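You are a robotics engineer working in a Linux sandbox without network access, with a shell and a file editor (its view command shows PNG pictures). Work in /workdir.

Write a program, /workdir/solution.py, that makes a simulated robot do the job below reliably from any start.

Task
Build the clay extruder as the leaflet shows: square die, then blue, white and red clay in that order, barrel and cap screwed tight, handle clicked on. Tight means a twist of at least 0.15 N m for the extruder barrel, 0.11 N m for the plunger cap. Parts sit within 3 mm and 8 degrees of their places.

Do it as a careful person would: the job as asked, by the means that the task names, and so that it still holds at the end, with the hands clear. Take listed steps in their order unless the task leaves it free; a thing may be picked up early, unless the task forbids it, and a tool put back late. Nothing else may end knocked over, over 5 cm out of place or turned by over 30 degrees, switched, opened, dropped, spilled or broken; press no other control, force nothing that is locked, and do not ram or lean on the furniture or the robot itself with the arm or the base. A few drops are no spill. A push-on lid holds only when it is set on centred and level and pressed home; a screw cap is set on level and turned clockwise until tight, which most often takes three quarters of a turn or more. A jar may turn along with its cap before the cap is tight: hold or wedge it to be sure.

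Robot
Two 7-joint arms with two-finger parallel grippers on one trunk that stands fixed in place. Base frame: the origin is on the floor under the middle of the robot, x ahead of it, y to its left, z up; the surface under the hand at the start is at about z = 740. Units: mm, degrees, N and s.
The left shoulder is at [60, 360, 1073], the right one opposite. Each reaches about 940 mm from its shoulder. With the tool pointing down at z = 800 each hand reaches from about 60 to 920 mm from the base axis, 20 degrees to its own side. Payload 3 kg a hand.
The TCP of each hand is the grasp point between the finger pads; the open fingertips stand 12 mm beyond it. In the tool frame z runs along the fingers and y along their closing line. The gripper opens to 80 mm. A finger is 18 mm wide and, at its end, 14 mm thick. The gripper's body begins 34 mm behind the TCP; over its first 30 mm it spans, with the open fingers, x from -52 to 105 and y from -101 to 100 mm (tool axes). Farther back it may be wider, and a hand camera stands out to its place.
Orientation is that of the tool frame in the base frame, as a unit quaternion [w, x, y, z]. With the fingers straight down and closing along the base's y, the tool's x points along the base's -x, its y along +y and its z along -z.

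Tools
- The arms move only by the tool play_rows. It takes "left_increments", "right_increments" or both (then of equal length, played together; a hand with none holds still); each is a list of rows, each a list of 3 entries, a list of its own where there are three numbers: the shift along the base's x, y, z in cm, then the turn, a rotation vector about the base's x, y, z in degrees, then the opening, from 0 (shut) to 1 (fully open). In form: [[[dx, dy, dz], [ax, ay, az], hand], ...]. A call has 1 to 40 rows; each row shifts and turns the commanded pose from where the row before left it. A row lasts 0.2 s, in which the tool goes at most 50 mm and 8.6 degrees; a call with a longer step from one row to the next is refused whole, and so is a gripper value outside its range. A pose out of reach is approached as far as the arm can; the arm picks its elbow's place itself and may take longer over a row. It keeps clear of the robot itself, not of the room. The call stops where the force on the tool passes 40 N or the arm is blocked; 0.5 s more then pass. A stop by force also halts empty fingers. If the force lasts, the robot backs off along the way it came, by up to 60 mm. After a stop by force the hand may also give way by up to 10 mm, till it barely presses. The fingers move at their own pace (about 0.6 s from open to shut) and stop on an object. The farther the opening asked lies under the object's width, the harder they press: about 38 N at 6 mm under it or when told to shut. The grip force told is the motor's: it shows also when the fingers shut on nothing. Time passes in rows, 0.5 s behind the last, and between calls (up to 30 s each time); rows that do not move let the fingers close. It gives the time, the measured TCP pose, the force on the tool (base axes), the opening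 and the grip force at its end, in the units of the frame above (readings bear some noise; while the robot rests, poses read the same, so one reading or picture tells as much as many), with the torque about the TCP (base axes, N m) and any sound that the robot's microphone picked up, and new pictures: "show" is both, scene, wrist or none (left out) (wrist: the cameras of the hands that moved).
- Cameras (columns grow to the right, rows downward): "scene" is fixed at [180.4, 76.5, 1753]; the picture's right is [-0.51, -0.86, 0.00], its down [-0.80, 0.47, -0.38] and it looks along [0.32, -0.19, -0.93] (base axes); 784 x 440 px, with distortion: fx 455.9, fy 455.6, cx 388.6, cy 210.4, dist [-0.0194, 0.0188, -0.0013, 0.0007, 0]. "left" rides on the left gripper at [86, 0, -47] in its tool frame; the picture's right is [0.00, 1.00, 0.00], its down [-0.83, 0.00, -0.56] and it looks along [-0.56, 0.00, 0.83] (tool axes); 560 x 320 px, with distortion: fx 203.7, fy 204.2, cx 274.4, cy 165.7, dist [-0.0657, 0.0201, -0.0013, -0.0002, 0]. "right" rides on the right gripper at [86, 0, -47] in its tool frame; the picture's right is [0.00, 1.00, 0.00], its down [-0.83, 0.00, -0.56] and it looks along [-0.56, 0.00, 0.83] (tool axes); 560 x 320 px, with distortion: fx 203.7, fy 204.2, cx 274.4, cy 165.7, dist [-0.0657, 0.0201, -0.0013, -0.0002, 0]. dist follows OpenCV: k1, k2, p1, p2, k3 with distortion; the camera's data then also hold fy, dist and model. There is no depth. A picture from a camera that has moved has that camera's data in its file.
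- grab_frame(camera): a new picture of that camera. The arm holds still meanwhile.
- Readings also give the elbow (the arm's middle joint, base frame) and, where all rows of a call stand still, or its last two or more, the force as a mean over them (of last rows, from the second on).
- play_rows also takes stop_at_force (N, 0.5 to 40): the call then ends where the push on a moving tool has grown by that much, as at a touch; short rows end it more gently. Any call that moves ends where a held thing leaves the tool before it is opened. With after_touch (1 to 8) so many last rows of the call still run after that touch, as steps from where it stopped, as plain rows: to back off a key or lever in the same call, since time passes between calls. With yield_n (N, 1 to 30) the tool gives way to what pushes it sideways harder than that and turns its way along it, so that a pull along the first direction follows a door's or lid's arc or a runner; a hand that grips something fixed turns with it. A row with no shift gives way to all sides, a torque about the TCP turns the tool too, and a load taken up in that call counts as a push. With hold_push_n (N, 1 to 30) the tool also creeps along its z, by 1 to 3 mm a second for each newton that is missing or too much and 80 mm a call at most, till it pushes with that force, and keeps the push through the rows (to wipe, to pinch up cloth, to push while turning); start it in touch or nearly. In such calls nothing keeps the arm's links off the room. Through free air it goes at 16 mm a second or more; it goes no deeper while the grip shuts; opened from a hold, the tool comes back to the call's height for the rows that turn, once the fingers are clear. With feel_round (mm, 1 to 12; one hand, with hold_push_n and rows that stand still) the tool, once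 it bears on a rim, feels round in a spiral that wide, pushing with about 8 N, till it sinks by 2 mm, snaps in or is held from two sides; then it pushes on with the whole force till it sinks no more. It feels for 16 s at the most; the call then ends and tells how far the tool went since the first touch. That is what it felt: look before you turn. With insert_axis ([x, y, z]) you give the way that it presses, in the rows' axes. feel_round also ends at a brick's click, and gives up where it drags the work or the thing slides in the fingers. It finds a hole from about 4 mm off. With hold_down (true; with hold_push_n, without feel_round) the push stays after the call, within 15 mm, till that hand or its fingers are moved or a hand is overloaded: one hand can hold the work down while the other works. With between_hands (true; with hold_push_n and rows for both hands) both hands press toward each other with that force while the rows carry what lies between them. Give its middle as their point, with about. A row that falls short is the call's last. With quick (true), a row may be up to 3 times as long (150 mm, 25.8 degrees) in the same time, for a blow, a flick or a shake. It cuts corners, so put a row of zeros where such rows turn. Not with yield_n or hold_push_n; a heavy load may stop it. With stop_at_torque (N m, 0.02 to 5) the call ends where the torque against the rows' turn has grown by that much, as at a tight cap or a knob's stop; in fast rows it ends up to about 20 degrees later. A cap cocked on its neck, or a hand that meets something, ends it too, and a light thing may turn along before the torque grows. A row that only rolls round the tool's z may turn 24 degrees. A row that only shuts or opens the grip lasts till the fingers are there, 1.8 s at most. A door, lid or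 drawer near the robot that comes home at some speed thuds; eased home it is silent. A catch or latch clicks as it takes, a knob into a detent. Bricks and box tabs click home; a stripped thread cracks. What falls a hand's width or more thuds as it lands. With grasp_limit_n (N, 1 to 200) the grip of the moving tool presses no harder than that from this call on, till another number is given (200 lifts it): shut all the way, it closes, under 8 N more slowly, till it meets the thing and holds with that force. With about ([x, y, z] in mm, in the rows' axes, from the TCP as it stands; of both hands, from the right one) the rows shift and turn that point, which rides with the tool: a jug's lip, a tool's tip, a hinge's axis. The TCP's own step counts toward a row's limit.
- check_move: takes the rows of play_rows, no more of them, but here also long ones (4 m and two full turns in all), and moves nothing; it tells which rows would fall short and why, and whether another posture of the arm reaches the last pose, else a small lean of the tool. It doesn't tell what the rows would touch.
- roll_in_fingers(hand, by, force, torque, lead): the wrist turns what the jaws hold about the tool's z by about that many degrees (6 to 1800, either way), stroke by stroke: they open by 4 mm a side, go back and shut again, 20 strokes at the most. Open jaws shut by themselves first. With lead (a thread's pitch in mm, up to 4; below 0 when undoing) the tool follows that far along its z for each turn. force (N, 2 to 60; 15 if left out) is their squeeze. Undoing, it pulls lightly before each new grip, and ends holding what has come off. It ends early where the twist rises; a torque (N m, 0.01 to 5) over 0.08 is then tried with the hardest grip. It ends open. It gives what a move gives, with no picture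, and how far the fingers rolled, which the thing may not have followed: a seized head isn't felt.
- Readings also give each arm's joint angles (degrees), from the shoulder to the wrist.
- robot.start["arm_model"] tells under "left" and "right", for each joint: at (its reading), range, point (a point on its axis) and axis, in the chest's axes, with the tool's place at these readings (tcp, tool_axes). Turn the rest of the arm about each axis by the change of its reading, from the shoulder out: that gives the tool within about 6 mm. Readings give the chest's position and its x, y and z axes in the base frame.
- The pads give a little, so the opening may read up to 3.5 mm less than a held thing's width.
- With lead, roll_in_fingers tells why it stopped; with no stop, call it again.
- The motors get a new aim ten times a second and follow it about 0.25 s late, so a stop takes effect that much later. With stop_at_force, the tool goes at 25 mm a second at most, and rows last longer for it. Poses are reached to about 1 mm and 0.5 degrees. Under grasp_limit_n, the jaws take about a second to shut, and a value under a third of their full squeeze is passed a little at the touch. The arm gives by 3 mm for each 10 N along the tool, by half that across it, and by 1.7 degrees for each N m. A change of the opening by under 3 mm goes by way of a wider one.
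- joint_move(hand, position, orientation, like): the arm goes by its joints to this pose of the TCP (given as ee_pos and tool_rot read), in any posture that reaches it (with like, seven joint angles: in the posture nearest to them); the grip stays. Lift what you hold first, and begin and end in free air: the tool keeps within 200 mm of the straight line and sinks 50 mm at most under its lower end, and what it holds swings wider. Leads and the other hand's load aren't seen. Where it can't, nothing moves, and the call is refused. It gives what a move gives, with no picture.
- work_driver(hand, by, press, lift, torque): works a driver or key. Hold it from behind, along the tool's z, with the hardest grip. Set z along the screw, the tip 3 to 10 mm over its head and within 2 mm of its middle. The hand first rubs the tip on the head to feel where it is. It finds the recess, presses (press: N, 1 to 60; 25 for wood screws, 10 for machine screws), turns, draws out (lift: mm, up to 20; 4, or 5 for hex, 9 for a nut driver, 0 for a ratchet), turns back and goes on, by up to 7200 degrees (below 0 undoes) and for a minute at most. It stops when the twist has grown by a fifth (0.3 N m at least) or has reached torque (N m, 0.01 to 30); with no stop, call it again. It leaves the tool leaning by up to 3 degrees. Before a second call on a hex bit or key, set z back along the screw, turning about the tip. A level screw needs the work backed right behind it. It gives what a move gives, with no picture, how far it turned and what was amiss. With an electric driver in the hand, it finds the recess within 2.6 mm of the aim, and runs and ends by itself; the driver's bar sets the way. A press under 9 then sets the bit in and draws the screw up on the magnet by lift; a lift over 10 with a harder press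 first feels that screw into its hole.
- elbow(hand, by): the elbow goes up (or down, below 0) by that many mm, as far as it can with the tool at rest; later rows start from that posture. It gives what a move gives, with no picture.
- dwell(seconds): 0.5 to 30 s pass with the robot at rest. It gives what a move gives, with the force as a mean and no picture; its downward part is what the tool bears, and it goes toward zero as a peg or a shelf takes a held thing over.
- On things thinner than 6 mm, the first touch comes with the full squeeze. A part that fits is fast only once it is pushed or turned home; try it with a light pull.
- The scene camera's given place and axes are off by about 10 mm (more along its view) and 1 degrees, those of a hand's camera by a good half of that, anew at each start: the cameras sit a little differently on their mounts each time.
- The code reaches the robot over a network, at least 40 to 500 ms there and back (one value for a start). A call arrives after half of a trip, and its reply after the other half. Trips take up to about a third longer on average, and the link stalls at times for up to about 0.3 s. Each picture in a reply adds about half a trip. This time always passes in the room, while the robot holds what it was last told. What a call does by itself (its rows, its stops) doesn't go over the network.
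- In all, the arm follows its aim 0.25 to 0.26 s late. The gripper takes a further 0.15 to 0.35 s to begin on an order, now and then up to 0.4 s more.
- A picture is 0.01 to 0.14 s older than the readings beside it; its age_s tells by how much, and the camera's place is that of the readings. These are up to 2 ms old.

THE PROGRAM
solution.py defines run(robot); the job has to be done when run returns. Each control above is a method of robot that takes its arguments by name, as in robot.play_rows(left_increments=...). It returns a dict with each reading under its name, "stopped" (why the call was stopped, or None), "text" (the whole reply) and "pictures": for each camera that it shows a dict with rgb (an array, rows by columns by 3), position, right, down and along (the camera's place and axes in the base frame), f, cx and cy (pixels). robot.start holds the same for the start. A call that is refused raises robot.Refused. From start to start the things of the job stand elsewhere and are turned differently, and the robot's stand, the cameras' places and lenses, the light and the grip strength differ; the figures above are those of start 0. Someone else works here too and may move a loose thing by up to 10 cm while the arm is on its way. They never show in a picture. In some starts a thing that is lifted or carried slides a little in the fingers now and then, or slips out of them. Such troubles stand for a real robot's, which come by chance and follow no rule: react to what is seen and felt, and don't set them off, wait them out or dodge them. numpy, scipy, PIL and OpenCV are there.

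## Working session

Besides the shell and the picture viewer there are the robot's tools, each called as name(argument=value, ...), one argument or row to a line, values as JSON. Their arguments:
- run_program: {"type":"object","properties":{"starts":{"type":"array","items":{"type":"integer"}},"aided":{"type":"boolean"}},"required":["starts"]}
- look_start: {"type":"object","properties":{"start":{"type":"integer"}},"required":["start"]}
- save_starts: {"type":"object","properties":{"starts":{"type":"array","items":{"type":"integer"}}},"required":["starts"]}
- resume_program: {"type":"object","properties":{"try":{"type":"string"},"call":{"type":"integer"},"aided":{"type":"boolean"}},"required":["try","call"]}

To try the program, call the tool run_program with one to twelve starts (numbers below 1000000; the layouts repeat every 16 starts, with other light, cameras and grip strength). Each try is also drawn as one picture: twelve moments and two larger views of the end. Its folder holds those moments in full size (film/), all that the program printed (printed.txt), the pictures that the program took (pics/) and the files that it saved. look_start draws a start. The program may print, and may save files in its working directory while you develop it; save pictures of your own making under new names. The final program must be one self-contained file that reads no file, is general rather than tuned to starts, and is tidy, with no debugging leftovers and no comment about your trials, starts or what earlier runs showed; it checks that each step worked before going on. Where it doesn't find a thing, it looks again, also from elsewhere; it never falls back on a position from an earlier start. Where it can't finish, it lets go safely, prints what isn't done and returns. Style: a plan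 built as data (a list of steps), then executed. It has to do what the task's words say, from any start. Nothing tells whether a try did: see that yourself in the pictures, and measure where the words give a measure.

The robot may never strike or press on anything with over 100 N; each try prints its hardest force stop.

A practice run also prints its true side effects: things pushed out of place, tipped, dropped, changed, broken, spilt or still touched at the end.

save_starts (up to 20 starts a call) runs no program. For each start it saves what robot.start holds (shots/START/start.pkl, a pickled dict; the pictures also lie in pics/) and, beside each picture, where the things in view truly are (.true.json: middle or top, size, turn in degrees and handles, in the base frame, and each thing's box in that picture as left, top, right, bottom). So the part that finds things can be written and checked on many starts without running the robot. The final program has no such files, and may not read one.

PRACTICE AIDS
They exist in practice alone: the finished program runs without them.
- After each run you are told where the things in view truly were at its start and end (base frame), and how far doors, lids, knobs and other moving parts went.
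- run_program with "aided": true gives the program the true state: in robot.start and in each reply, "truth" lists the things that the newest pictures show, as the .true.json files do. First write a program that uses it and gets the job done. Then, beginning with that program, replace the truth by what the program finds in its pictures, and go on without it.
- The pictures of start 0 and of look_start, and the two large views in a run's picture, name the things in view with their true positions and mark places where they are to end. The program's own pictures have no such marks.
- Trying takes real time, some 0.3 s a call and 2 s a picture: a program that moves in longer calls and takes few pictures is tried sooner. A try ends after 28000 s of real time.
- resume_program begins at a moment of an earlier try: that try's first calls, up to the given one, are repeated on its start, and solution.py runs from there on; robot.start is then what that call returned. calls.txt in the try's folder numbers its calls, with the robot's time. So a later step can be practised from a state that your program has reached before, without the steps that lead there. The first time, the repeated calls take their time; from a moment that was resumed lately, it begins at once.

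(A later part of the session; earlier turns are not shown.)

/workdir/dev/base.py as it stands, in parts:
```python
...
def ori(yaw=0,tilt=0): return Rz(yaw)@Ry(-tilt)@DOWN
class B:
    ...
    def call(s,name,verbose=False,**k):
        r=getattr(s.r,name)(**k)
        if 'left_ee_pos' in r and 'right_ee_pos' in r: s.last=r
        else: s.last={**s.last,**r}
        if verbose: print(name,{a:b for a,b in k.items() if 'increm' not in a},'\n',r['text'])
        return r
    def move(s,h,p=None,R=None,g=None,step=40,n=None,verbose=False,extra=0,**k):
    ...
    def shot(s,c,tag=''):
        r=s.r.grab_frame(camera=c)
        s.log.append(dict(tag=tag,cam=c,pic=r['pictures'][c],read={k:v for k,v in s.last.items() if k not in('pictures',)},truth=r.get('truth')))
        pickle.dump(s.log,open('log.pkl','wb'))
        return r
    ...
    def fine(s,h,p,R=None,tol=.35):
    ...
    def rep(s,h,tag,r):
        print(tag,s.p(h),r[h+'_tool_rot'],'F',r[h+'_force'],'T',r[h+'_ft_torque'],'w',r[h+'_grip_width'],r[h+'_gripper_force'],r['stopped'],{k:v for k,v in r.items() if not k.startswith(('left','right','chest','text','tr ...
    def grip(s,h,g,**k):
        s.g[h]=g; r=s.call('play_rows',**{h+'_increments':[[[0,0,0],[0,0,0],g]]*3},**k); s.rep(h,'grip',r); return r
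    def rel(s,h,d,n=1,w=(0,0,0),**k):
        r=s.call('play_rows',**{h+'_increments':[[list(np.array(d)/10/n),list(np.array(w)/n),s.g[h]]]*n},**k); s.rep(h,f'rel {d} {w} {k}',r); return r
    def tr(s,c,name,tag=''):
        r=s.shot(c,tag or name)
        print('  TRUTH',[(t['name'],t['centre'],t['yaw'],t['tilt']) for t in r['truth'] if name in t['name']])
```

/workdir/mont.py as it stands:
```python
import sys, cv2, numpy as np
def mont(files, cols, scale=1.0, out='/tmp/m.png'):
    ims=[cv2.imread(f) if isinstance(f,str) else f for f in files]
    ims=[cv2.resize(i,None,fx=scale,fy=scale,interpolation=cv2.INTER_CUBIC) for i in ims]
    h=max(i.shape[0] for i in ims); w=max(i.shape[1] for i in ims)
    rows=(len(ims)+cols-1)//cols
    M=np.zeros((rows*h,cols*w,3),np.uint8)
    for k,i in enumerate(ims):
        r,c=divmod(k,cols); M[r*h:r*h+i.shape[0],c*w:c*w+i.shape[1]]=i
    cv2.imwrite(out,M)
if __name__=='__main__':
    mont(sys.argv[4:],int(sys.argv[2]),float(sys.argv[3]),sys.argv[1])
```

```bash
cd /workdir; d=$(ls -d runs/* | tail -1); grep -v '^move' $d/printed.txt | head -36| cut -c1-260; python3 - $d <<'E'
import pickle,cv2,sys
from mont import mont
L=pickle.load(open(sys.argv[1]+'/log.pkl','rb'))
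ims=[l['pic']['rgb'][:,:,::-1] for l in L]
mont([ims[i][130:320,180:370] for i in (1,2,3,4,5,9,10,12)],4,2,'/tmp/a.png')
E
```

```text
fine 3 [-0.1 -0.1  0.4]
  TRUTH [('square die', [506.0, 205.0, 761.0], -90.0, 0)]
fine 5 [0.3 0.  0. ]
grip [506.3 205.1 771.9] [0.001, 0.707, -0.707, 0.0] F [0.4, -1.2, 0.7] T [0.02, 0.01, 0.01] w 23.6 38.3 None {'t': 15.6, "left joints allow a turn about the tool's z of": [360.0, -60.0]}
  TRUTH [('square die', [506.0, 205.0, 761.0], -90.0, 1)]
  TRUTH [('square die', [506.0, 206.0, 890.0], -90.0, 1)]
fine 5 [0.  0.1 0. ]
  TRUTH [('square die', [560.0, -79.0, 805.0], -180.0, 1)]
rel [0, 0, -12] (0, 0, 0) {'stop_at_force': 3} [560.  -79.3 809.3] [0.0, -0.001, 1.0, 0.0] F [0.5, 0.5, -0.4] T [-0.01, 0.02, 0.01] w 23.6 37.6 stopped in row 9 (left hand): the force on the tool changed by as much as was asked; the commanded pose now lies on 
  TRUTH [('square die', [561.0, -79.0, 799.0], -180.0, 1)]
rel [0, 0, 1] (0, 0, 0) {} [560.5 -79.2 810.4] [0.0, -0.001, 1.0, 0.0] F [0.4, 0.2, 0.3] T [0.02, 0.0, 0.0] w 23.6 37.8 None {'t': 30.9, "left joints allow a turn about the tool's z of": [280.0, -100.0]}
grip [560.5 -79.2 810.4] [0.0, -0.001, 1.0, 0.0] F [1.1, 1.0, 0.6] T [-0.01, 0.0, 0.02] w 39.8 0.2 None {'t': 32.4, "left joints allow a turn about the tool's z of": [280.0, -100.0]}
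  TRUTH [('square die', [560.0, -80.0, 785.0], -179.0, 0)]
  TRUTH [('square die', [560.0, -80.0, 785.0], -179.0, 0)]
  TRUTH [('extruder barrel', [586.0, 119.0, 802.0], -90.0, 0)]
fine 1 [ 0.  -0.1 -0.5]
fine 6 [ 0.6 -0.1 -0.3]
grip [586.6 118.9 840.5] [0.0, -0.001, 1.0, 0.0] F [-0.2, 0.3, -0.3] T [-0.01, -0.01, 0.01] w 25.6 38.0 None {'t': 48.4, "left joints allow a turn about the tool's z of": [270.0, -130.0]}
  TRUTH [('extruder barrel', [586.0, 119.0, 802.0], -90.0, 0)]
rel [0, 0, 30] (0, 0, 0) {} [585.9 118.3 870.2] [0.0, -0.001, 1.0, 0.0] F [0.2, 0.3, -1.0] T [-0.01, -0.03, -0.01] w 25.6 38.1 None {'t': 51.5, "left joints allow a turn about the tool's z of": [270.0, -130.0]}
rel [0, 0, 50] (0, 0, 0) {} [585.3 117.4 920. ] [0.0, -0.001, 1.0, 0.0] F [-0.6, -0.6, 0.1] T [0.0, -0.01, 0.02] w 25.6 37.5 None {'t': 53.0, "left joints allow a turn about the tool's z of": [270.0, -100.0]}
  TRUTH [('extruder barrel', [585.0, 117.0, 882.0], -90.0, 0)]
fine 6 [ 0.6 -0.2 -1.2]
  TRUTH [('extruder barrel', [560.0, -80.0, 853.0], -30.0, 0)]
rel [0, 0, -20] (0, 0, 0) {'stop_at_force': 4} [559.9 -79.5 882.9] [0.001, -0.498, 0.867, -0.002] F [2.8, -1.8, -1.1] T [0.0, -0.01, -0.01] w 25.6 38.2 stopped in row 11 (left hand): the force on the tool changed by as much as was asked; the commanded pose now
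  TRUTH [('extruder barrel', [560.0, -80.0, 845.0], -30.0, 0)]
rel [0, 0, 0] (0, 0, 0) {'hold_push_n': 6} [559.9 -79.5 882.9] [0.001, -0.498, 0.867, -0.002] F [1.0, -0.4, 5.2] T [0.1, 0.02, 0.06] w 25.6 38.1 None {'t': 67.6, "left joints allow a turn about the tool's z of": [340.0, -40.0]}
rel [0, 0, 0] (0, 0, -30) {'hold_push_n': 6, 'stop_at_torque': 0.2} [560.  -79.6 882.8] [0.0, -0.259, 0.966, -0.002] F [0.9, 0.0, 6.7] T [0.08, 0.11, -0.03] w 25.6 38.2 None {'t': 69.5, "left joints allow a turn about the tool's z of": [310.0, -70.0]}
rel [0, 0, 0] (0, 0, -30) {'hold_push_n': 6, 'stop_at_torque': 0.2} [560.  -79.6 882.6] [0.0, 0.0, 1.0, -0.001] F [0.7, -0.9, 6.1] T [0.08, 0.07, 0.01] w 25.6 37.8 None {'t': 71.5, "left joints allow a turn about the tool's z of": [280.0, -100.0]}
rel [0, 0, 0] (0, 0, -30) {'hold_push_n': 6, 'stop_at_torque': 0.2} [560.  -79.7 882.5] [0.001, 0.26, 0.966, -0.001] F [1.9, -0.4, 4.7] T [0.07, 0.07, 0.01] w 25.6 38.1 None {'t': 73.4, "left joints allow a turn about the tool's z of": [250.0, -130.0]}
rel [0, 0, 0] (0, 0, -30) {'hold_push_n': 6, 'stop_at_torque': 0.2} [560.  -79.8 882.4] [0.0, 0.501, 0.866, -0.001] F [0.8, 0.0, 5.8] T [0.08, 0.15, 0.0] w 25.6 37.8 None {'t': 75.3, "left joints allow a turn about the tool's z of": [220.0, -160.0]}
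rel [0, 0, 0] (0, 0, -30) {'hold_push_n': 6, 'stop_at_torque': 0.2} [559.9 -80.  882.4] [0.001, 0.707, 0.707, -0.001] F [1.8, -0.3, 4.5] T [0.02, 0.12, 0.02] w 25.6 37.7 None {'t': 77.2, "left joints allow a turn about the tool's z of": [190.0, -190.0]}
rel [0, 0, 0] (0, 0, -30) {'hold_push_n': 6, 'stop_at_torque': 0.2} [559.8 -80.  882.2] [0.0, 0.865, 0.502, -0.001] F [1.4, -0.2, 5.0] T [0.04, 0.07, -0.03] w 25.6 38.1 None {'t': 79.2, "left joints allow a turn about the tool's z of": [160.0, -220.0]}
rel [0, 0, 0] (0, 0, -30) {'hold_push_n': 6, 'stop_at_torque': 0.2} [559.7 -79.9 882.1] [0.0, 0.966, 0.257, -0.001] F [1.0, -1.9, 4.1] T [0.04, 0.05, 0.0] w 25.6 38.1 None {'t': 81.1, "left joints allow a turn about the tool's z of": [130.0, -250.0]}
rel [0, 0, 0] (0, 0, -30) {'hold_push_n': 6, 'stop_at_torque': 0.2} [559.8 -79.9 882. ] [-0.001, 1.0, 0.001, -0.001] F [-2.0, 0.8, 5.4] T [0.02, 0.03, 0.0] w 25.6 38.4 None {'t': 83.0, "left joints allow a turn about the tool's z of": [100.0, -280.0]}
  TRUTH [('extruder barrel', [560.0, -80.0, 844.0], 90.0, 0)]
```

View /tmp/a.png

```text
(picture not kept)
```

```bash
cd /workdir
tail -3 runs/004_start0/calls.txt | cut -c1-200
sed -i "s/if not k.startswith(('left_','right_',/if not k.startswith(('left','right',/" dev/base.py
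cat > dev/e4.py <<'E'
def run(robot):
    b=B(robot); C=np.array([559.9,-79.9]); h='left'; b.g[h]=0
    for i in range(3):
        r=b.call('roll_in_fingers',hand=h,by=1080,force=15,torque=.22,lead=1.5); b.rep(h,'roll',r); print([l for l in r['text'].split('\n') if not l.startswith(('left_','right_','chest'))])
        b.tr(h,'barrel')
        if 'twist' in r['text']: break
    b.grip(h,0)
    for i in range(8):
        r=b.rel(h,[0,0,0],4,(0,0,-2))
        if r[h+'_ft_torque'][2]>.2: break
    b.grip(h,.6); b.move(h,[*C,950]); b.move(h,[520,330,1050],ori(-90)); 
    h='right'
    b.move(h,[552,22,950],ori(0),g=.5); b.fine(h,[552,22,790],ori(0)); b.tr(h,'slug');b.fine(h,[552,22,762],ori(0))
    b.grip(h,0,grasp_limit_n=10); b.grip(h,0); b.move(h,[552,22,940]); b.tr(h,'slug')
    b.fine(h,[*C,925],ori(0)); b.tr(h,'slug')
    b.rel(h,[0,0,-22],22,stop_at_force=3); b.tr(h,'slug'); b.grip(h,.45); b.tr(h,'slug')
    b.move(h,[C[0]+84,C[1],930]); b.tr(h,'slug')
E
cat dev/base.py dev/e4.py > solution.py
```

```text
64 81.1 s play_rows
65 83.0 s play_rows
66 83.2 s grab_frame
```

resume_program(
  try="004_start0",
  call=66,
  aided=true,
)

```text
start 0: the program ran to its end; ended at 207 s after 41 calls; force stops 19, the hardest at 70 N; side effects: extruder barrel is still touched; picture: runs/005_start0/film.png
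truly, at the start (base frame, mm): square die middle [506.0, 205.0, 761.0], turned -90.0 degrees; clay slug middle [552.0, 22.0, 750.0], turned -46.0 degrees; clay slug middle [671.0, -256.0, 750.0], turned -151.0 degrees; clay slug middle [395.0, -43.0, 750.0], turned -132.0 degrees; extruder barrel middle [586.0, 119.0, 802.0], turned -90.0 degrees; plunger cap middle [612.0, -238.0, 781.0], turned -78.0 degrees; tee handle middle [416.0, -228.0, 750.0], turned -84.0 degrees; small tile middle [525.0, -300.0, 743.0], turned -90.0 degrees; die board middle [546.0, 149.0, 755.0], turned -90.0 degrees; triangle die middle [506.0, 148.0, 761.0], turned -90.0 degrees; round die middle [506.0, 91.0, 761.0], turned -90.0 degrees; leaf rod middle [525.0, 288.0, 763.0], turned -103.0 degrees; leaf rod middle [600.0, 347.0, 763.0], turned -91.0 degrees; leaf rod middle [525.0, 347.0, 763.0], turned -80.0 degrees; filler rod middle [605.0, 406.0, 763.0], turned -90.0 degrees; filler rod middle [525.0, 406.0, 763.0], turned -97.0 degrees
truly, at the end (base frame, mm): clay slug middle [361.0, 94.0, 750.0], turned 148.0 degrees; clay slug middle [671.0, -256.0, 750.0], turned -151.0 degrees; clay slug middle [395.0, -43.0, 750.0], turned -132.0 degrees; extruder barrel middle [560.0, -80.0, 840.0], turned -41.0 degrees; plunger cap middle [612.0, -238.0, 781.0], turned -78.0 degrees; tee handle middle [416.0, -228.0, 750.0], turned -84.0 degrees; round die middle [506.0, 92.0, 761.0], turned -90.0 degrees; triangle die middle [506.0, 149.0, 761.0], turned -90.0 degrees; die board middle [546.0, 149.0, 755.0], turned -90.0 degrees; leaf rod middle [525.0, 288.0, 763.0], turned -103.0 degrees; leaf rod middle [525.0, 347.0, 763.0], turned -80.0 degrees; filler rod middle [525.0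, 406.0, 763.0], turned -97.0 degrees; leaf rod middle [600.0, 347.0, 763.0], turned -91.0 degrees; filler rod middle [605.0, 406.0, 763.0], turned -90.0 degrees; clay work tile middle [565.0, 405.0, 743.0], turned -90.0 degrees; filler rod middle [605.0, 463.0, 763.0], turned -91.0 degrees
 F [0.3, -0.3, 0.1] w 39.9 t 167.3 None
fine 6 [ 8.1 -1.8 54.3]
  TRUTH [('clay slug', [552.0, 22.0, 750.0], -46.0, 0), ('clay slug', [671.0, -256.0, 750.0], -151.0, 0), ('clay slug', [395.0, -43.0, 750.0], -132.0, 0)]
fine 6 [-0.5  8.6  8. ]
grip [550.8  31.7 769.3] [0.008, -0.009, 1.0, -0.017] F [1.1, 4.2, 0.0] T [-0.17, 0.06, 0.13] w 18.4 8.4 None {'t': 189.4, 'stops so far': '10, the hardest at 59 N'}
grip [550.8  31.7 769.3] [0.008, -0.009, 1.0, -0.018] F [1.6, 4.2, -0.3] T [-0.15, 0.03, 0.11] w 18.4 8.2 None {'t': 190.8, 'stops so far': '10, the hardest at 59 N'}
move right [552.  22. 940.] got [550.1  31.9 784.2] err [  -1.9    9.9 -155.8] [0. 0. 0.] F [0.4, 0.6, -0.4] w 18.4 t 191.8 stopped in row 2 (right hand): the force on the tool passed its limit at 40 N (the readings are from after the stop); the commanded pose is now the measured one
  TRUTH [('clay slug', [551.0, 32.0, 765.0], -46.0, 0), ('clay slug', [671.0, -256.0, 750.0], -151.0, 0), ('clay slug', [395.0, -43.0, 750.0], -132.0, 0)]
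fine 6 [-41.3 110.5 -99.4]
  TRUTH [('clay slug', [518.0, 32.0, 807.0], -35.0, 8), ('clay slug', [671.0, -256.0, 750.0], -151.0, 0), ('clay slug', [395.0, -43.0, 750.0], -132.0, 0)]
rel [0, 0, -22] (0, 0, 0) {'stop_at_force': 3} [518.9  30.5 825.4] [-0.035, -0.104, 0.993, 0.037] F [1.3, 5.0, -2.6] T [-0.01, 0.12, 0.23] w 18.4 7.6 stopped in row 3 (right hand): the force on the tool changed by as much as was asked; the commanded pose now lies on the row's line, as far along as the tool got {'t': 203.1, 'stops so far': '18, the hardest at 70 N'}
  TRUTH [('clay slug', [518.0, 32.0, 807.0], -36.0, 8), ('clay slug', [671.0, -256.0, 750.0], -151.0, 0), ('clay slug', [395.0, -43.0, 750.0], -132.0, 0)]
grip [518.5  30.2 825.2] [-0.035, -0.106, 0.993, 0.036] F [-1.0, 3.6, -1.9] T [0.03, 0.06, 0.14] w 36.4 0.0 None {'t': 205.6, 'stops so far': '18, the hardest at 70 N'}
  TRUTH [('clay slug', [388.0, 77.0, 750.0], -32.0, 90), ('clay slug', [671.0, -256.0, 750.0], -151.0, 0), ('clay slug', [395.0, -43.0, 750.0], -132.0, 0)]
move right [643.9 -79.9 930. ] got [517.9  30.5 827. ] err [-126.   110.4 -103. ] [ 0.59 -0.06  0.09] F [-3.2, 3.1, -1.4] w 36.4 t 206.9 stopped in row 2 (right hand): the force on the tool passed its limit at 43 N (the readings are from after the stop); the commanded pose is now the measured one
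  TRUTH [('clay slug', [361.0, 94.0, 750.0], 148.0, 90), ('clay slug', [671.0, -256.0, 750.0], -151.0, 0), ('clay slug', [395.0, -43.0, 750.0], -132.0, 0)]
```

```bash
cd /workdir; head -20 runs/005_start0/printed.txt | cut -c1-520; sed -n 66,82p runs/005_start0/calls.txt | cut -c1-100
```

```text
roll [558.2 -79.8 879.4] [-0.001, 1.0, 0.008, 0.003] F [0.4, -0.7, -0.1] T [0.0, 0.01, 0.02] w 40.8 0.0 the twist at the wrist rose to the torque asked for {'t': 155.2, 'fingers rolled': 892.0, 'strokes': 7}
['t: 155.2', 'fingers rolled: 892.0', 'strokes: 7', 'stopped: the twist at the wrist rose to the torque asked for']
  TRUTH [('extruder barrel', [560.0, -80.0, 840.0], -39.0, 0)]
grip [558.1 -79.8 879.4] [-0.001, 1.0, 0.008, 0.003] F [0.3, 0.0, -0.4] T [0.01, 0.01, -0.01] w 25.6 38.7 None {'t': 157.2}
rel [0, 0, 0] (0, 0, -2) {} [558.1 -79.8 879.4] [-0.001, 1.0, -0.005, 0.003] F [-0.6, 1.0, 1.4] T [-0.02, 0.01, 0.24] w 25.6 37.8 None {'t': 158.8}
grip [558.  -79.6 879. ] [-0.001, 1.0, -0.01, 0.004] F [0.9, -0.4, -0.3] T [0.0, 0.03, -0.03] w 47.6 0.1 None {'t': 160.3}
move left [559.9 -79.9 950. ] got [558.2 -80.  951.7] err [-1.7 -0.1  1.7] [0. 0. 0.] F [0.6, -0.3, -0.1] w 47.6 t 161.4 None
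move left [ 520.  330. 1050.] got [ 521.2  331.5 1050. ] err [1.2 1.5 0. ] [-0.49 -0.    0.16] F [-0.1, -0.6, -1.4] w 47.6 t 164.6 None
move right [552.  22. 950.] got [552.   21.7 949.9] err [ 0.  -0.3 -0.1] [-0.23  0.11  0.  ] F [0.3, -0.3, 0.1] w 39.9 t 167.3 None
fine 6 [ 8.1 -1.8 54.3]
  TRUTH [('clay slug', [552.0, 22.0, 750.0], -46.0, 0), ('clay slug', [671.0, -256.0, 750.0], -151.0, 0), ('clay slug', [395.0, -43.0, 750.0], -132.0, 0)]
fine 6 [-0.5  8.6  8. ]
grip [550.8  31.7 769.3] [0.008, -0.009, 1.0, -0.017] F [1.1, 4.2, 0.0] T [-0.17, 0.06, 0.13] w 18.4 8.4 None {'t': 189.4, 'stops so far': '10, the hardest at 59 N'}
grip [550.8  31.7 769.3] [0.008, -0.009, 1.0, -0.018] F [1.6, 4.2, -0.3] T [-0.15, 0.03, 0.11] w 18.4 8.2 None {'t': 190.8, 'stops so far': '10, the hardest at 59 N'}
move right [552.  22. 940.] got [550.1  31.9 784.2] err [  -1.9    9.9 -155.8] [0. 0. 0.] F [0.4, 0.6, -0.4] w 18.4 t 191.8 stopped in row 2 (right hand): the force on the tool passed its limit at 40 N (the readings are from after the stop); the commanded pose is now the measured one
  TRUTH [('clay slug', [551.0, 32.0, 765.0], -46.0, 0), ('clay slug', [671.0, -256.0, 750.0], -151.0, 0), ('clay slug', [395.0, -43.0, 750.0], -132.0, 0)]
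fine 6 [-41.3 110.5 -99.4]
  TRUTH [('clay slug', [518.0, 32.0, 807.0], -35.0, 8), ('clay slug', [671.0, -256.0, 750.0], -151.0, 0), ('clay slug', [395.0, -43.0, 750.0], -132.0, 0)]
rel [0, 0, -22] (0, 0, 0) {'stop_at_force': 3} [518.9  30.5 825.4] [-0.035, -0.104, 0.993, 0.037] F [1.3, 5.0, -2.6] T [-0.01, 0.12, 0.23] w 18.4 7.6 stopped in row 3 (right hand): the force on the tool changed by as much as was asked; the commanded pose now lies on the row's line, as far along as the tool got {'t': 203.1, 'stops so far': '18, the hardest at 70 N'}
  TRUTH [('clay slug', [518.0, 32.0, 807.0], -36.0, 8), ('clay slug', [671.0, -256.0, 750.0], -151.0, 0), ('clay slug', [395.0, -43.0, 750.0], -132.0, 0)]
66 83.2 s grab_frame
67 155.2 s roll_in_fingers
68 155.4 s grab_frame
69 157.2 s play_rows
70 158.8 s play_rows
71 160.3 s play_rows
72 161.4 s play_rows
73 164.6 s play_rows
74 167.3 s play_rows
75 169.6 s play_rows
76 171.1 s play_rows
77 172.4 s play_rows
78 173.8 s play_rows
79 175.1 s play_rows
80 176.5 s play_rows
81 177.8 s play_rows
82 178.0 s grab_frame
```

```bash
cd /workdir
cat > dev/e5.py <<'E'
def run(robot):
    b=B(robot); C=np.array([559.7,-79.9]); h='right'
    for k,(S,yaw) in enumerate((([552,22],90),([671,-256],0),([395,-43],90))):
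        b.move(h,[*S,960],ori(yaw),g=.5); b.move(h,[*S,800],ori(yaw)); b.fine(h,[*S,780],ori(yaw)); b.shot(h,'slug');b.fine(h,[*S,761],ori(yaw))
        b.grip(h,0,grasp_limit_n=(10,20,200)[k]); b.move(h,[*S,945]); b.shot(h,'slug')
        b.move(h,[*C,945],ori(0));b.fine(h,[*C+[0,k*.8],921],ori(0)); b.tr(h,'slug')
        b.rel(h,[0,0,-18],18,stop_at_force=3); b.tr(h,'slug'); b.grip(h,.45); b.shot(h,'slug')
        b.move(h,[*C,930]);b.move(h,[C[0]+84,C[1],930]); b.tr(h,'slug'); b.move(h,[*C,960])
    S=[612,-238]
    b.move(h,[*S,960],ori(0),g=.5); b.move(h,[*S,860],ori(0)); b.fine(h,[*S,840],ori(0)); b.shot(h,'cap');b.fine(h,[*S,797],ori(0))
    b.grip(h,0); b.tr(h,'cap'); b.move(h,[*S,980]); b.tr(h,'cap')
    b.move(h,[*C,980],ori(0));b.fine(h,[*C,957],ori(0)); b.tr(h,'cap')
    b.rel(h,[0,0,-20],20,stop_at_force=4); b.tr(h,'cap')
    b.rel(h,[0,0,0],5,hold_push_n=6)
    b.rel(h,[0,0,0],6,(0,0,-60*.8),hold_push_n=6,stop_at_torque=.15)
    r=b.call('roll_in_fingers',hand=h,by=1440,force=15,torque=.16,lead=1.5); b.rep(h,'roll',r); b.tr(h,'cap')
    b.grip(h,.5); b.move(h,[*C,1010],ori(0)); b.shot(h,'cap'); b.move(h,[C[0]+70,C[1],1010],ori(0)); b.shot(h,'cap')
    S=[416,-228]
    b.move(h,[*S,1010],ori(96),g=.5); b.move(h,[*S,800],ori(96)); b.fine(h,[*S,780],ori(96)); b.shot(h,'handle');b.fine(h,[*S,758],ori(96))
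    b.grip(h,0); b.tr(h,'handle'); b.move(h,[*S,1000]); b.tr(h,'handle')
    b.move(h,[*C,1000],ori(90));b.fine(h,[*C,990],ori(90)); b.tr(h,'handle')
    b.rel(h,[0,0,-25],25,stop_at_force=4); b.tr(h,'handle')
    for f in (5,10,15,20,25):
        r=b.rel(h,[0,0,0],6,hold_push_n=f)
    b.tr(h,'handle')
    b.rel(h,[0,0,0],6,hold_push_n=1)
    for i in range(3): b.rel(h,[0,0,1])
    b.grip(h,.5); b.move(h,[*C,1030]); b.tr(h,'')
E
cat dev/base.py dev/e5.py > solution.py
```

```text
(no output)
```

resume_program(
  try="005_start0",
  call=73,
  aided=true,
)

```text
start 0: the program ran to its end; ended at 430 s after 169 calls; force stops 9, the hardest at 60 N; side effects: none; picture: runs/006_start0/film.png
truly, at the start (base frame, mm): square die middle [506.0, 205.0, 761.0], turned -90.0 degrees; clay slug middle [552.0, 22.0, 750.0], turned -46.0 degrees; clay slug middle [671.0, -256.0, 750.0], turned -151.0 degrees; clay slug middle [395.0, -43.0, 750.0], turned -132.0 degrees; extruder barrel middle [586.0, 119.0, 802.0], turned -90.0 degrees; plunger cap middle [612.0, -238.0, 781.0], turned -78.0 degrees; tee handle middle [416.0, -228.0, 750.0], turned -84.0 degrees; small tile middle [525.0, -300.0, 743.0], turned -90.0 degrees; die board middle [546.0, 149.0, 755.0], turned -90.0 degrees; triangle die middle [506.0, 148.0, 761.0], turned -90.0 degrees; round die middle [506.0, 91.0, 761.0], turned -90.0 degrees; leaf rod middle [525.0, 288.0, 763.0], turned -103.0 degrees; leaf rod middle [600.0, 347.0, 763.0], turned -91.0 degrees; leaf rod middle [525.0, 347.0, 763.0], turned -80.0 degrees; filler rod middle [605.0, 406.0, 763.0], turned -90.0 degrees; filler rod middle [525.0, 406.0, 763.0], turned -97.0 degrees
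truly, at the end (base frame, mm): clay slug middle [554.0, 20.0, 750.0], turned -43.0 degrees; clay slug middle [560.0, -80.0, 798.0], turned -138.0 degrees; clay slug middle [559.0, -79.0, 818.0], turned 140.0 degrees; extruder barrel middle [560.0, -80.0, 840.0], turned -41.0 degrees; plunger cap middle [560.0, -80.0, 925.0], turned 34.0 degrees; tee handle middle [560.0, -80.0, 968.0], turned -91.0 degrees; leaf rod middle [525.0, 347.0, 763.0], turned -80.0 degrees; leaf rod middle [525.0, 288.0, 763.0], turned -103.0 degrees; filler rod middle [525.0, 406.0, 763.0], turned -97.0 degrees; leaf rod middle [600.0, 347.0, 763.0], turned -91.0 degrees; filler rod middle [605.0, 406.0, 763.0], turned -90.0 degrees; filler rod middle [525.0, 463.0, 763.0], turned -85.0 degrees; clay work tile middle [565.0, 405.0, 743.0], turned -90.0 degrees; round die middle [506.0, 92.0, 761.0], turned -90.0 degrees; filler rod middle [605.0, 463.0, 763.0], turned -91.0 degrees; triangle die middle [506.0, 149.0, 761.0], turned -90.0 degrees
 975.9] [0.001, -0.706, 0.708, -0.001] F [-4.6, -3.0, 15.8] T [0.0, 0.04, 0.01] w 18.8 37.7 None {'t': 417.7, 'stops so far': '9, the hardest at 60 N'}
rel [0, 0, 0] (0, 0, 0) {'hold_push_n': 20} [560.1 -79.9 975.8] [0.001, -0.706, 0.708, -0.001] F [-5.4, -4.5, 19.0] T [-0.03, 0.14, 0.03] w 18.8 37.6 None {'t': 419.6, 'stops so far': '9, the hardest at 60 N'}
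rel [0, 0, 0] (0, 0, 0) {'hold_push_n': 25} [560.1 -79.9 975.8] [0.001, -0.706, 0.708, -0.001] F [-8.4, -5.5, 25.6] T [-0.08, 0.16, 0.02] w 18.8 38.4 None {'t': 421.5, 'stops so far': '9, the hardest at 60 N'}
  TRUTH [('tee handle', [560.0, -80.0, 968.0], -91.0, 0)]
rel [0, 0, 0] (0, 0, 0) {'hold_push_n': 1} [560.  -80.  975.8] [0.001, -0.706, 0.708, -0.001] F [-0.1, 0.2, 2.8] T [0.07, -0.11, 0.02] w 18.8 37.9 None {'t': 423.8, 'stops so far': '9, the hardest at 60 N'}
rel [0, 0, 1] (0, 0, 0) {} [560.  -80.  975.9] [0.001, -0.706, 0.708, -0.001] F [-0.2, 0.0, 0.1] T [0.01, -0.09, -0.03] w 18.8 38.6 None {'t': 424.7, 'stops so far': '9, the hardest at 60 N'}
rel [0, 0, 1] (0, 0, 0) {} [560.  -80.  975.9] [0.001, -0.706, 0.708, -0.001] F [0.2, -0.1, -2.4] T [0.09, -0.11, 0.03] w 18.8 37.7 None {'t': 425.6, 'stops so far': '9, the hardest at 60 N'}
rel [0, 0, 1] (0, 0, 0) {} [560.  -80.  975.9] [0.0, -0.706, 0.708, -0.001] F [0.2, 0.6, -5.7] T [0.06, -0.15, 0.0] w 18.8 37.7 None {'t': 426.6, 'stops so far': '9, the hardest at 60 N'}
grip [560.  -80.  975.8] [0.0, -0.706, 0.708, -0.001] F [0.8, 0.4, 0.2] T [0.01, 0.02, -0.04] w 39.9 0.1 None {'t': 428.7, 'stops so far': '9, the hardest at 60 N'}
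move right [ 559.7  -79.9 1030. ] got [ 558.7  -79.5 1031.8] err [-1.   0.4  1.8] [0. 0. 0.] F [0.3, 0.5, -0.7] w 39.9 t 429.8 None
  TRUTH [('clay slug', [554.0, 20.0, 750.0], -43.0, 0), ('clay slug', [560.0, -80.0, 798.0], -138.0, 0), ('clay slug', [559.0, -79.0, 818.0], 140.0, 0), ('extruder barrel', [560.0, -80.0, 840.0], -41.0, 0), ('plunger cap', [560.0, -80.0, 925.0], 34.0, 0), ('tee handle', [560.0, -80.0, 968.0], -91.0, 0), ('leaf rod', [525.0, 347.0, 763.0], -80.0, 0), ('leaf rod', [525.0, 288.0, 763.0], -103.0, 0), ('filler rod', [525.0, 406.0, 763.0], -97.0, 0), ('leaf rod', [600.0, 347.0, 763.0], -91.0, 0), ('filler rod', [605.0, 406.0, 763.0], -90.0, 0), ('filler rod', [525.0, 463.0, 763.0], -85.0, 0), ('clay work tile', [565.0, 405.0, 743.0], -90.0, 0), ('round die', [506.0, 92.0, 761.0], -90.0, 0), ('filler rod', [605.0, 463.0, 763.0], -91.0, 0), ('triangle die', [506.0, 149.0, 761.0], -90.0, 0)]
```

```bash
cd /workdir; d=$(ls -d runs/* | tail -1); grep -v '^move\|^fine' $d/printed.txt | sed "s/'clay slug', //g; s/stopped in row/row/; s/the force on the tool changed.*got//; s/\.0,/,/g; s/\[[-0-9., ]*\] F/F/" | head -52| cut -c1-190; python3 - $d <<'E'
import pickle,cv2,sys
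from mont import mont
L=pickle.load(open(sys.argv[1]+'/log.pkl','rb'))
ims=[l['pic']['rgb'][:,:,::-1] for l in L]
print([(i,l['tag']) for i,l in enumerate(L)])
mont([ims[i][130:320,180:370] if i not in (5,11,17,25) else ims[i][0:190,180:370] for i in (1,2,3,5,7,11,17,20,21,22,24,25,28,29,31)],5,1.7,'/tmp/a.png')
E
```

```text
grip [549.4  35.1 771.9] F [-3.8, 23.8, 14.0] T [-3.01, -0.42, -0.28] w 0.0 20.2 None {'t': 190.5, 'stops so far': '8, the hardest at 52 N'}
  TRUTH [([554, 20, 750.0], -43, 0), ([671, -256, 750.0], -151, 0), ([395, -43, 750.0], -132, 0)]
rel [0, 0, -18] (0, 0, 0) {'stop_at_force': 3} [560.2 -81.2 905.4] F [0.2, 0.2, 0.2] T [-0.01, -0.01, 0.02] w 0.0 0.0 row 18 (right hand):  {'t': 201.7, 'stops so far': '9, the hardest at 60
  TRUTH [([554, 20, 750.0], -43, 0), ([671, -256, 750.0], -151, 0), ([395, -43, 750.0], -132, 0)]
grip [560.2 -81.1 905.4] F [0, -0.2, -0.1] T [-0.01, -0.02, -0.02] w 36.2 0.1 None {'t': 203.7, 'stops so far': '9, the hardest at 60 N'}
  TRUTH [([554, 20, 750.0], -43, 0), ([671, -256, 750.0], -151, 0), ([395, -43, 750.0], -132, 0)]
grip [ 671.3 -256.1  761.4] F [0.8, 0.3, -0.9] T [-0.03, 0.01, 0.03] w 18.3 18.3 None {'t': 226.6, 'stops so far': '9, the hardest at 60 N'}
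  TRUTH [([554, 20, 750.0], -43, 0), ([559, -79, 910.0], -150, 0), ([395, -43, 750.0], -132, 0)]
rel [0, 0, -18] (0, 0, 0) {'stop_at_force': 3} [558.9 -79.6 913.1] F [0, 0.7, 0.8] T [0.02, 0.01, 0.03] w 18.3 18.5 row 10 (right hand):  {'t': 237.8, 'stops so far': '9, the hardest at 60 N
  TRUTH [([554, 20, 750.0], -43, 0), ([558, -80, 902.0], -150, 0), ([395, -43, 750.0], -132, 0)]
grip [557.8 -79.1 913.1] F [-0.4, -0.8, -0.9] T [0, -0.01, -0.03] w 36.5 0.0 None {'t': 239.8, 'stops so far': '9, the hardest at 60 N'}
  TRUTH [([554, 20, 750.0], -43, 0), ([562, -80, 897.0], -146, 30), ([395, -43, 750.0], -132, 0)]
grip [394.8 -43.  760.7] F [0, 0.2, 0.3] T [0.01, -0.01, 0.02] w 17.9 38.7 None {'t': 258.7, 'stops so far': '9, the hardest at 60 N'}
  TRUTH [([554, 20, 750.0], -43, 0), ([560, -80, 798.0], -138, 0), ([559, -78, 911.0], 139, 3)]
rel [0, 0, -18] (0, 0, 0) {'stop_at_force': 3} [560.4 -77.4 913.1] F [0.4, -0.4, 0.1] T [-0.01, 0.01, 0.0] w 17.9 38.6 row 11 (right hand):  {'t': 271.1, 'stops so far': '9, the hardest at 6
  TRUTH [([554, 20, 750.0], -43, 0), ([560, -80, 798.0], -138, 0), ([560, -77, 902.0], 139, 3)]
grip [560.4 -77.4 913.2] F [0.3, 0, -0.5] T [-0.01, -0.03, 0.01] w 35.6 0.1 None {'t': 273.2, 'stops so far': '9, the hardest at 60 N'}
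  TRUTH [([554, 20, 750.0], -43, 0), ([560, -80, 798.0], -138, 0), ([559, -79, 818.0], 140, 0)]
grip [ 611.9 -237.8  796.7] F [-0.4, 0.7, 0.3] T [-0.02, 0.04, 0.01] w 9.6 37.8 None {'t': 293.3, 'stops so far': '9, the hardest at 60 N'}
  TRUTH [('plunger cap', [612, -238, 782.0], -78, 0)]
  TRUTH [('plunger cap', [613, -236, 963.0], -78, 0)]
  TRUTH [('plunger cap', [559, -80, 941.0], -78, 0)]
rel [0, 0, -20] (0, 0, 0) {'stop_at_force': 4} [560.1 -79.9 944.6] F [2.7, 3.7, -2.3] T [-0.08, 0.02, -0.01] w 9.6 37.5 row 15 (right hand):  {'t': 305, 'stops so far': '9, the hardest at 60
  TRUTH [('plunger cap', [560, -80, 929.0], -78, 0)]
rel [0, 0, 0] (0, 0, 0) {'hold_push_n': 6} [560.1 -79.8 944.5] F [3.4, 1.5, 5.3] T [-0.11, 0.1, 0.03] w 9.6 37.7 None {'t': 307, 'stops so far': '9, the hardest at 60 N'}
rel [0, 0, 0] (0, 0, -48.0) {'hold_push_n': 6, 'stop_at_torque': 0.15} [560.  -80.  944.3] F [3, 0.9, 3.9] T [-0.1, 0.08, -0.01] w 9.6 37.9 None {'t': 309, 'stops so far': '9, the hardest at
roll [560.1 -79.7 940.5] F [0.2, 0.5, -0.2] T [0, -0.03, -0.03] w 18.2 0.1 None {'t': 368.6, 'stops so far': '9, the hardest at 60 N', 'fingers rolled': 920, 'strokes': 6}
  TRUTH [('plunger cap', [560, -80, 925.0], 34, 0)]
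grip [560.1 -79.7 940.5] F [-0.2, -0.4, -0.4] T [-0.02, -0.01, 0.04] w 40.4 0.1 None {'t': 370.6, 'stops so far': '9, the hardest at 60 N'}
grip [ 416.1 -228.2  758.4] F [-0.7, 0.4, 0.0] T [0.03, -0.01, 0.01] w 18.8 38.3 None {'t': 395.4, 'stops so far': '9, the hardest at 60 N'}
  TRUTH [('tee handle', [416, -228, 750.0], -84, 0)]
  TRUTH [('tee handle', [417, -228, 991.0], -84, 0)]
  TRUTH [('tee handle', [560, -79, 982.0], -90, 1)]
rel [0, 0, -25] (0, 0, 0) {'stop_at_force': 4} [559.9 -80.  975.9] F [0.6, -0.4, -1.4] T [0.09, -0.04, 0.0] w 18.8 37.8 row 16 (right hand):  {'t': 411.5, 'heard': 'snap', 'stops so far': '9
  TRUTH [('tee handle', [560, -80, 968.0], -90, 0)]
rel [0, 0, 0] (0, 0, 0) {'hold_push_n': 5} [560.  -80.  975.9] F [-0.9, -0.7, 3.7] T [0.03, 0, 0.0] w 18.8 37.4 None {'t': 413.8, 'stops so far': '9, the hardest at 60 N'}
rel [0, 0, 0] (0, 0, 0) {'hold_push_n': 10} [560.  -80.  975.9] F [-3.4, -2.3, 9.8] T [0, 0.01, 0.01] w 18.8 37.9 None {'t': 415.8, 'stops so far': '9, the hardest at 60 N'}
rel [0, 0, 0] (0, 0, 0) {'hold_push_n': 15} [560.1 -80.  975.9] F [-4.6, -3, 15.8] T [0, 0.04, 0.01] w 18.8 37.7 None {'t': 417.7, 'stops so far': '9, the hardest at 60 N'}
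rel [0, 0, 0] (0, 0, 0) {'hold_push_n': 20} [560.1 -79.9 975.8] F [-5.4, -4.5, 19.0] T [-0.03, 0.14, 0.03] w 18.8 37.6 None {'t': 419.6, 'stops so far': '9, the hardest at 60 N'}
rel [0, 0, 0] (0, 0, 0) {'hold_push_n': 25} [560.1 -79.9 975.8] F [-8.4, -5.5, 25.6] T [-0.08, 0.16, 0.02] w 18.8 38.4 None {'t': 421.5, 'stops so far': '9, the hardest at 60 N'}
  TRUTH [('tee handle', [560, -80, 968.0], -91, 0)]
rel [0, 0, 0] (0, 0, 0) {'hold_push_n': 1} [560.  -80.  975.8] F [-0.1, 0.2, 2.8] T [0.07, -0.11, 0.02] w 18.8 37.9 None {'t': 423.8, 'stops so far': '9, the hardest at 60 N'}
rel [0, 0, 1] (0, 0, 0) {} [560.  -80.  975.9] F [-0.2, 0, 0.1] T [0.01, -0.09, -0.03] w 18.8 38.6 None {'t': 424.7, 'stops so far': '9, the hardest at 60 N'}
rel [0, 0, 1] (0, 0, 0) {} [560.  -80.  975.9] F [0.2, -0.1, -2.4] T [0.09, -0.11, 0.03] w 18.8 37.7 None {'t': 425.6, 'stops so far': '9, the hardest at 60 N'}
rel [0, 0, 1] (0, 0, 0) {} [560.  -80.  975.9] F [0.2, 0.6, -5.7] T [0.06, -0.15, 0.0] w 18.8 37.7 None {'t': 426.6, 'stops so far': '9, the hardest at 60 N'}
grip [560.  -80.  975.8] F [0.8, 0.4, 0.2] T [0.01, 0.02, -0.04] w 39.9 0.1 None {'t': 428.7, 'stops so far': '9, the hardest at 60 N'}
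  TRUTH [([554, 20, 750.0], -43, 0), ([560, -80, 798.0], -138, 0), ([559, -79, 818.0], 140, 0), ('extruder barrel', [560, -80, 840.0], -41, 0), ('plunger cap', [560, -80, 925.0], 34, 0), ('t
[(0, 'slug'), (1, 'slug'), (2, 'slug'), (3, 'slug'), (4, 'slug'), (5, 'slug'), (6, 'slug'), (7, 'slug'), (8, 'slug'), (9, 'slug'), (10, 'slug'), (11, 'slug'), (12, 'slug'), (13, 'slug'), (14, 'slug'), (15, 'slug'), (16, 'slug'), (17, 'slug'), (18, 'cap'), (19, 'cap'), (20, 'cap'), (21, 'cap'), (22, 'cap'), (23, 'cap'), (24, 'cap'), (25, 'cap'), (26, 'handle'), (27, 'handle'), (28, 'handle'), (29, 'handle'), (30, 'handle'), (31, 'handle'), (32, '')]
```

View /tmp/a.png

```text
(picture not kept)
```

```bash
cd /workdir
cat > dev/e6.py <<'E'
def run(robot):
    import io,contextlib
    b=B(robot)
    with contextlib.redirect_stdout(io.StringIO()):
        b.move('left',[450,380,1080],ori(0))
        for x,y,t in ((440,-380,-20),(600,-380,-15),(740,-380,0),(740,-130,0),(600,-130,-15),(440,-130,-20)):
            b.move('right',[x,y,1045],ori(0,t)); b.shot('right','survey')
        b.move('right',[450,-380,1080],ori(0))
        for x,y,t in ((440,140,-20),(600,140,-15),(740,140,0)):
            b.move('left',[x,y,1045],ori(0,t)); b.shot('left','survey')
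E
cat dev/base.py dev/e6.py > solution.py
```

```text
(no output)
```

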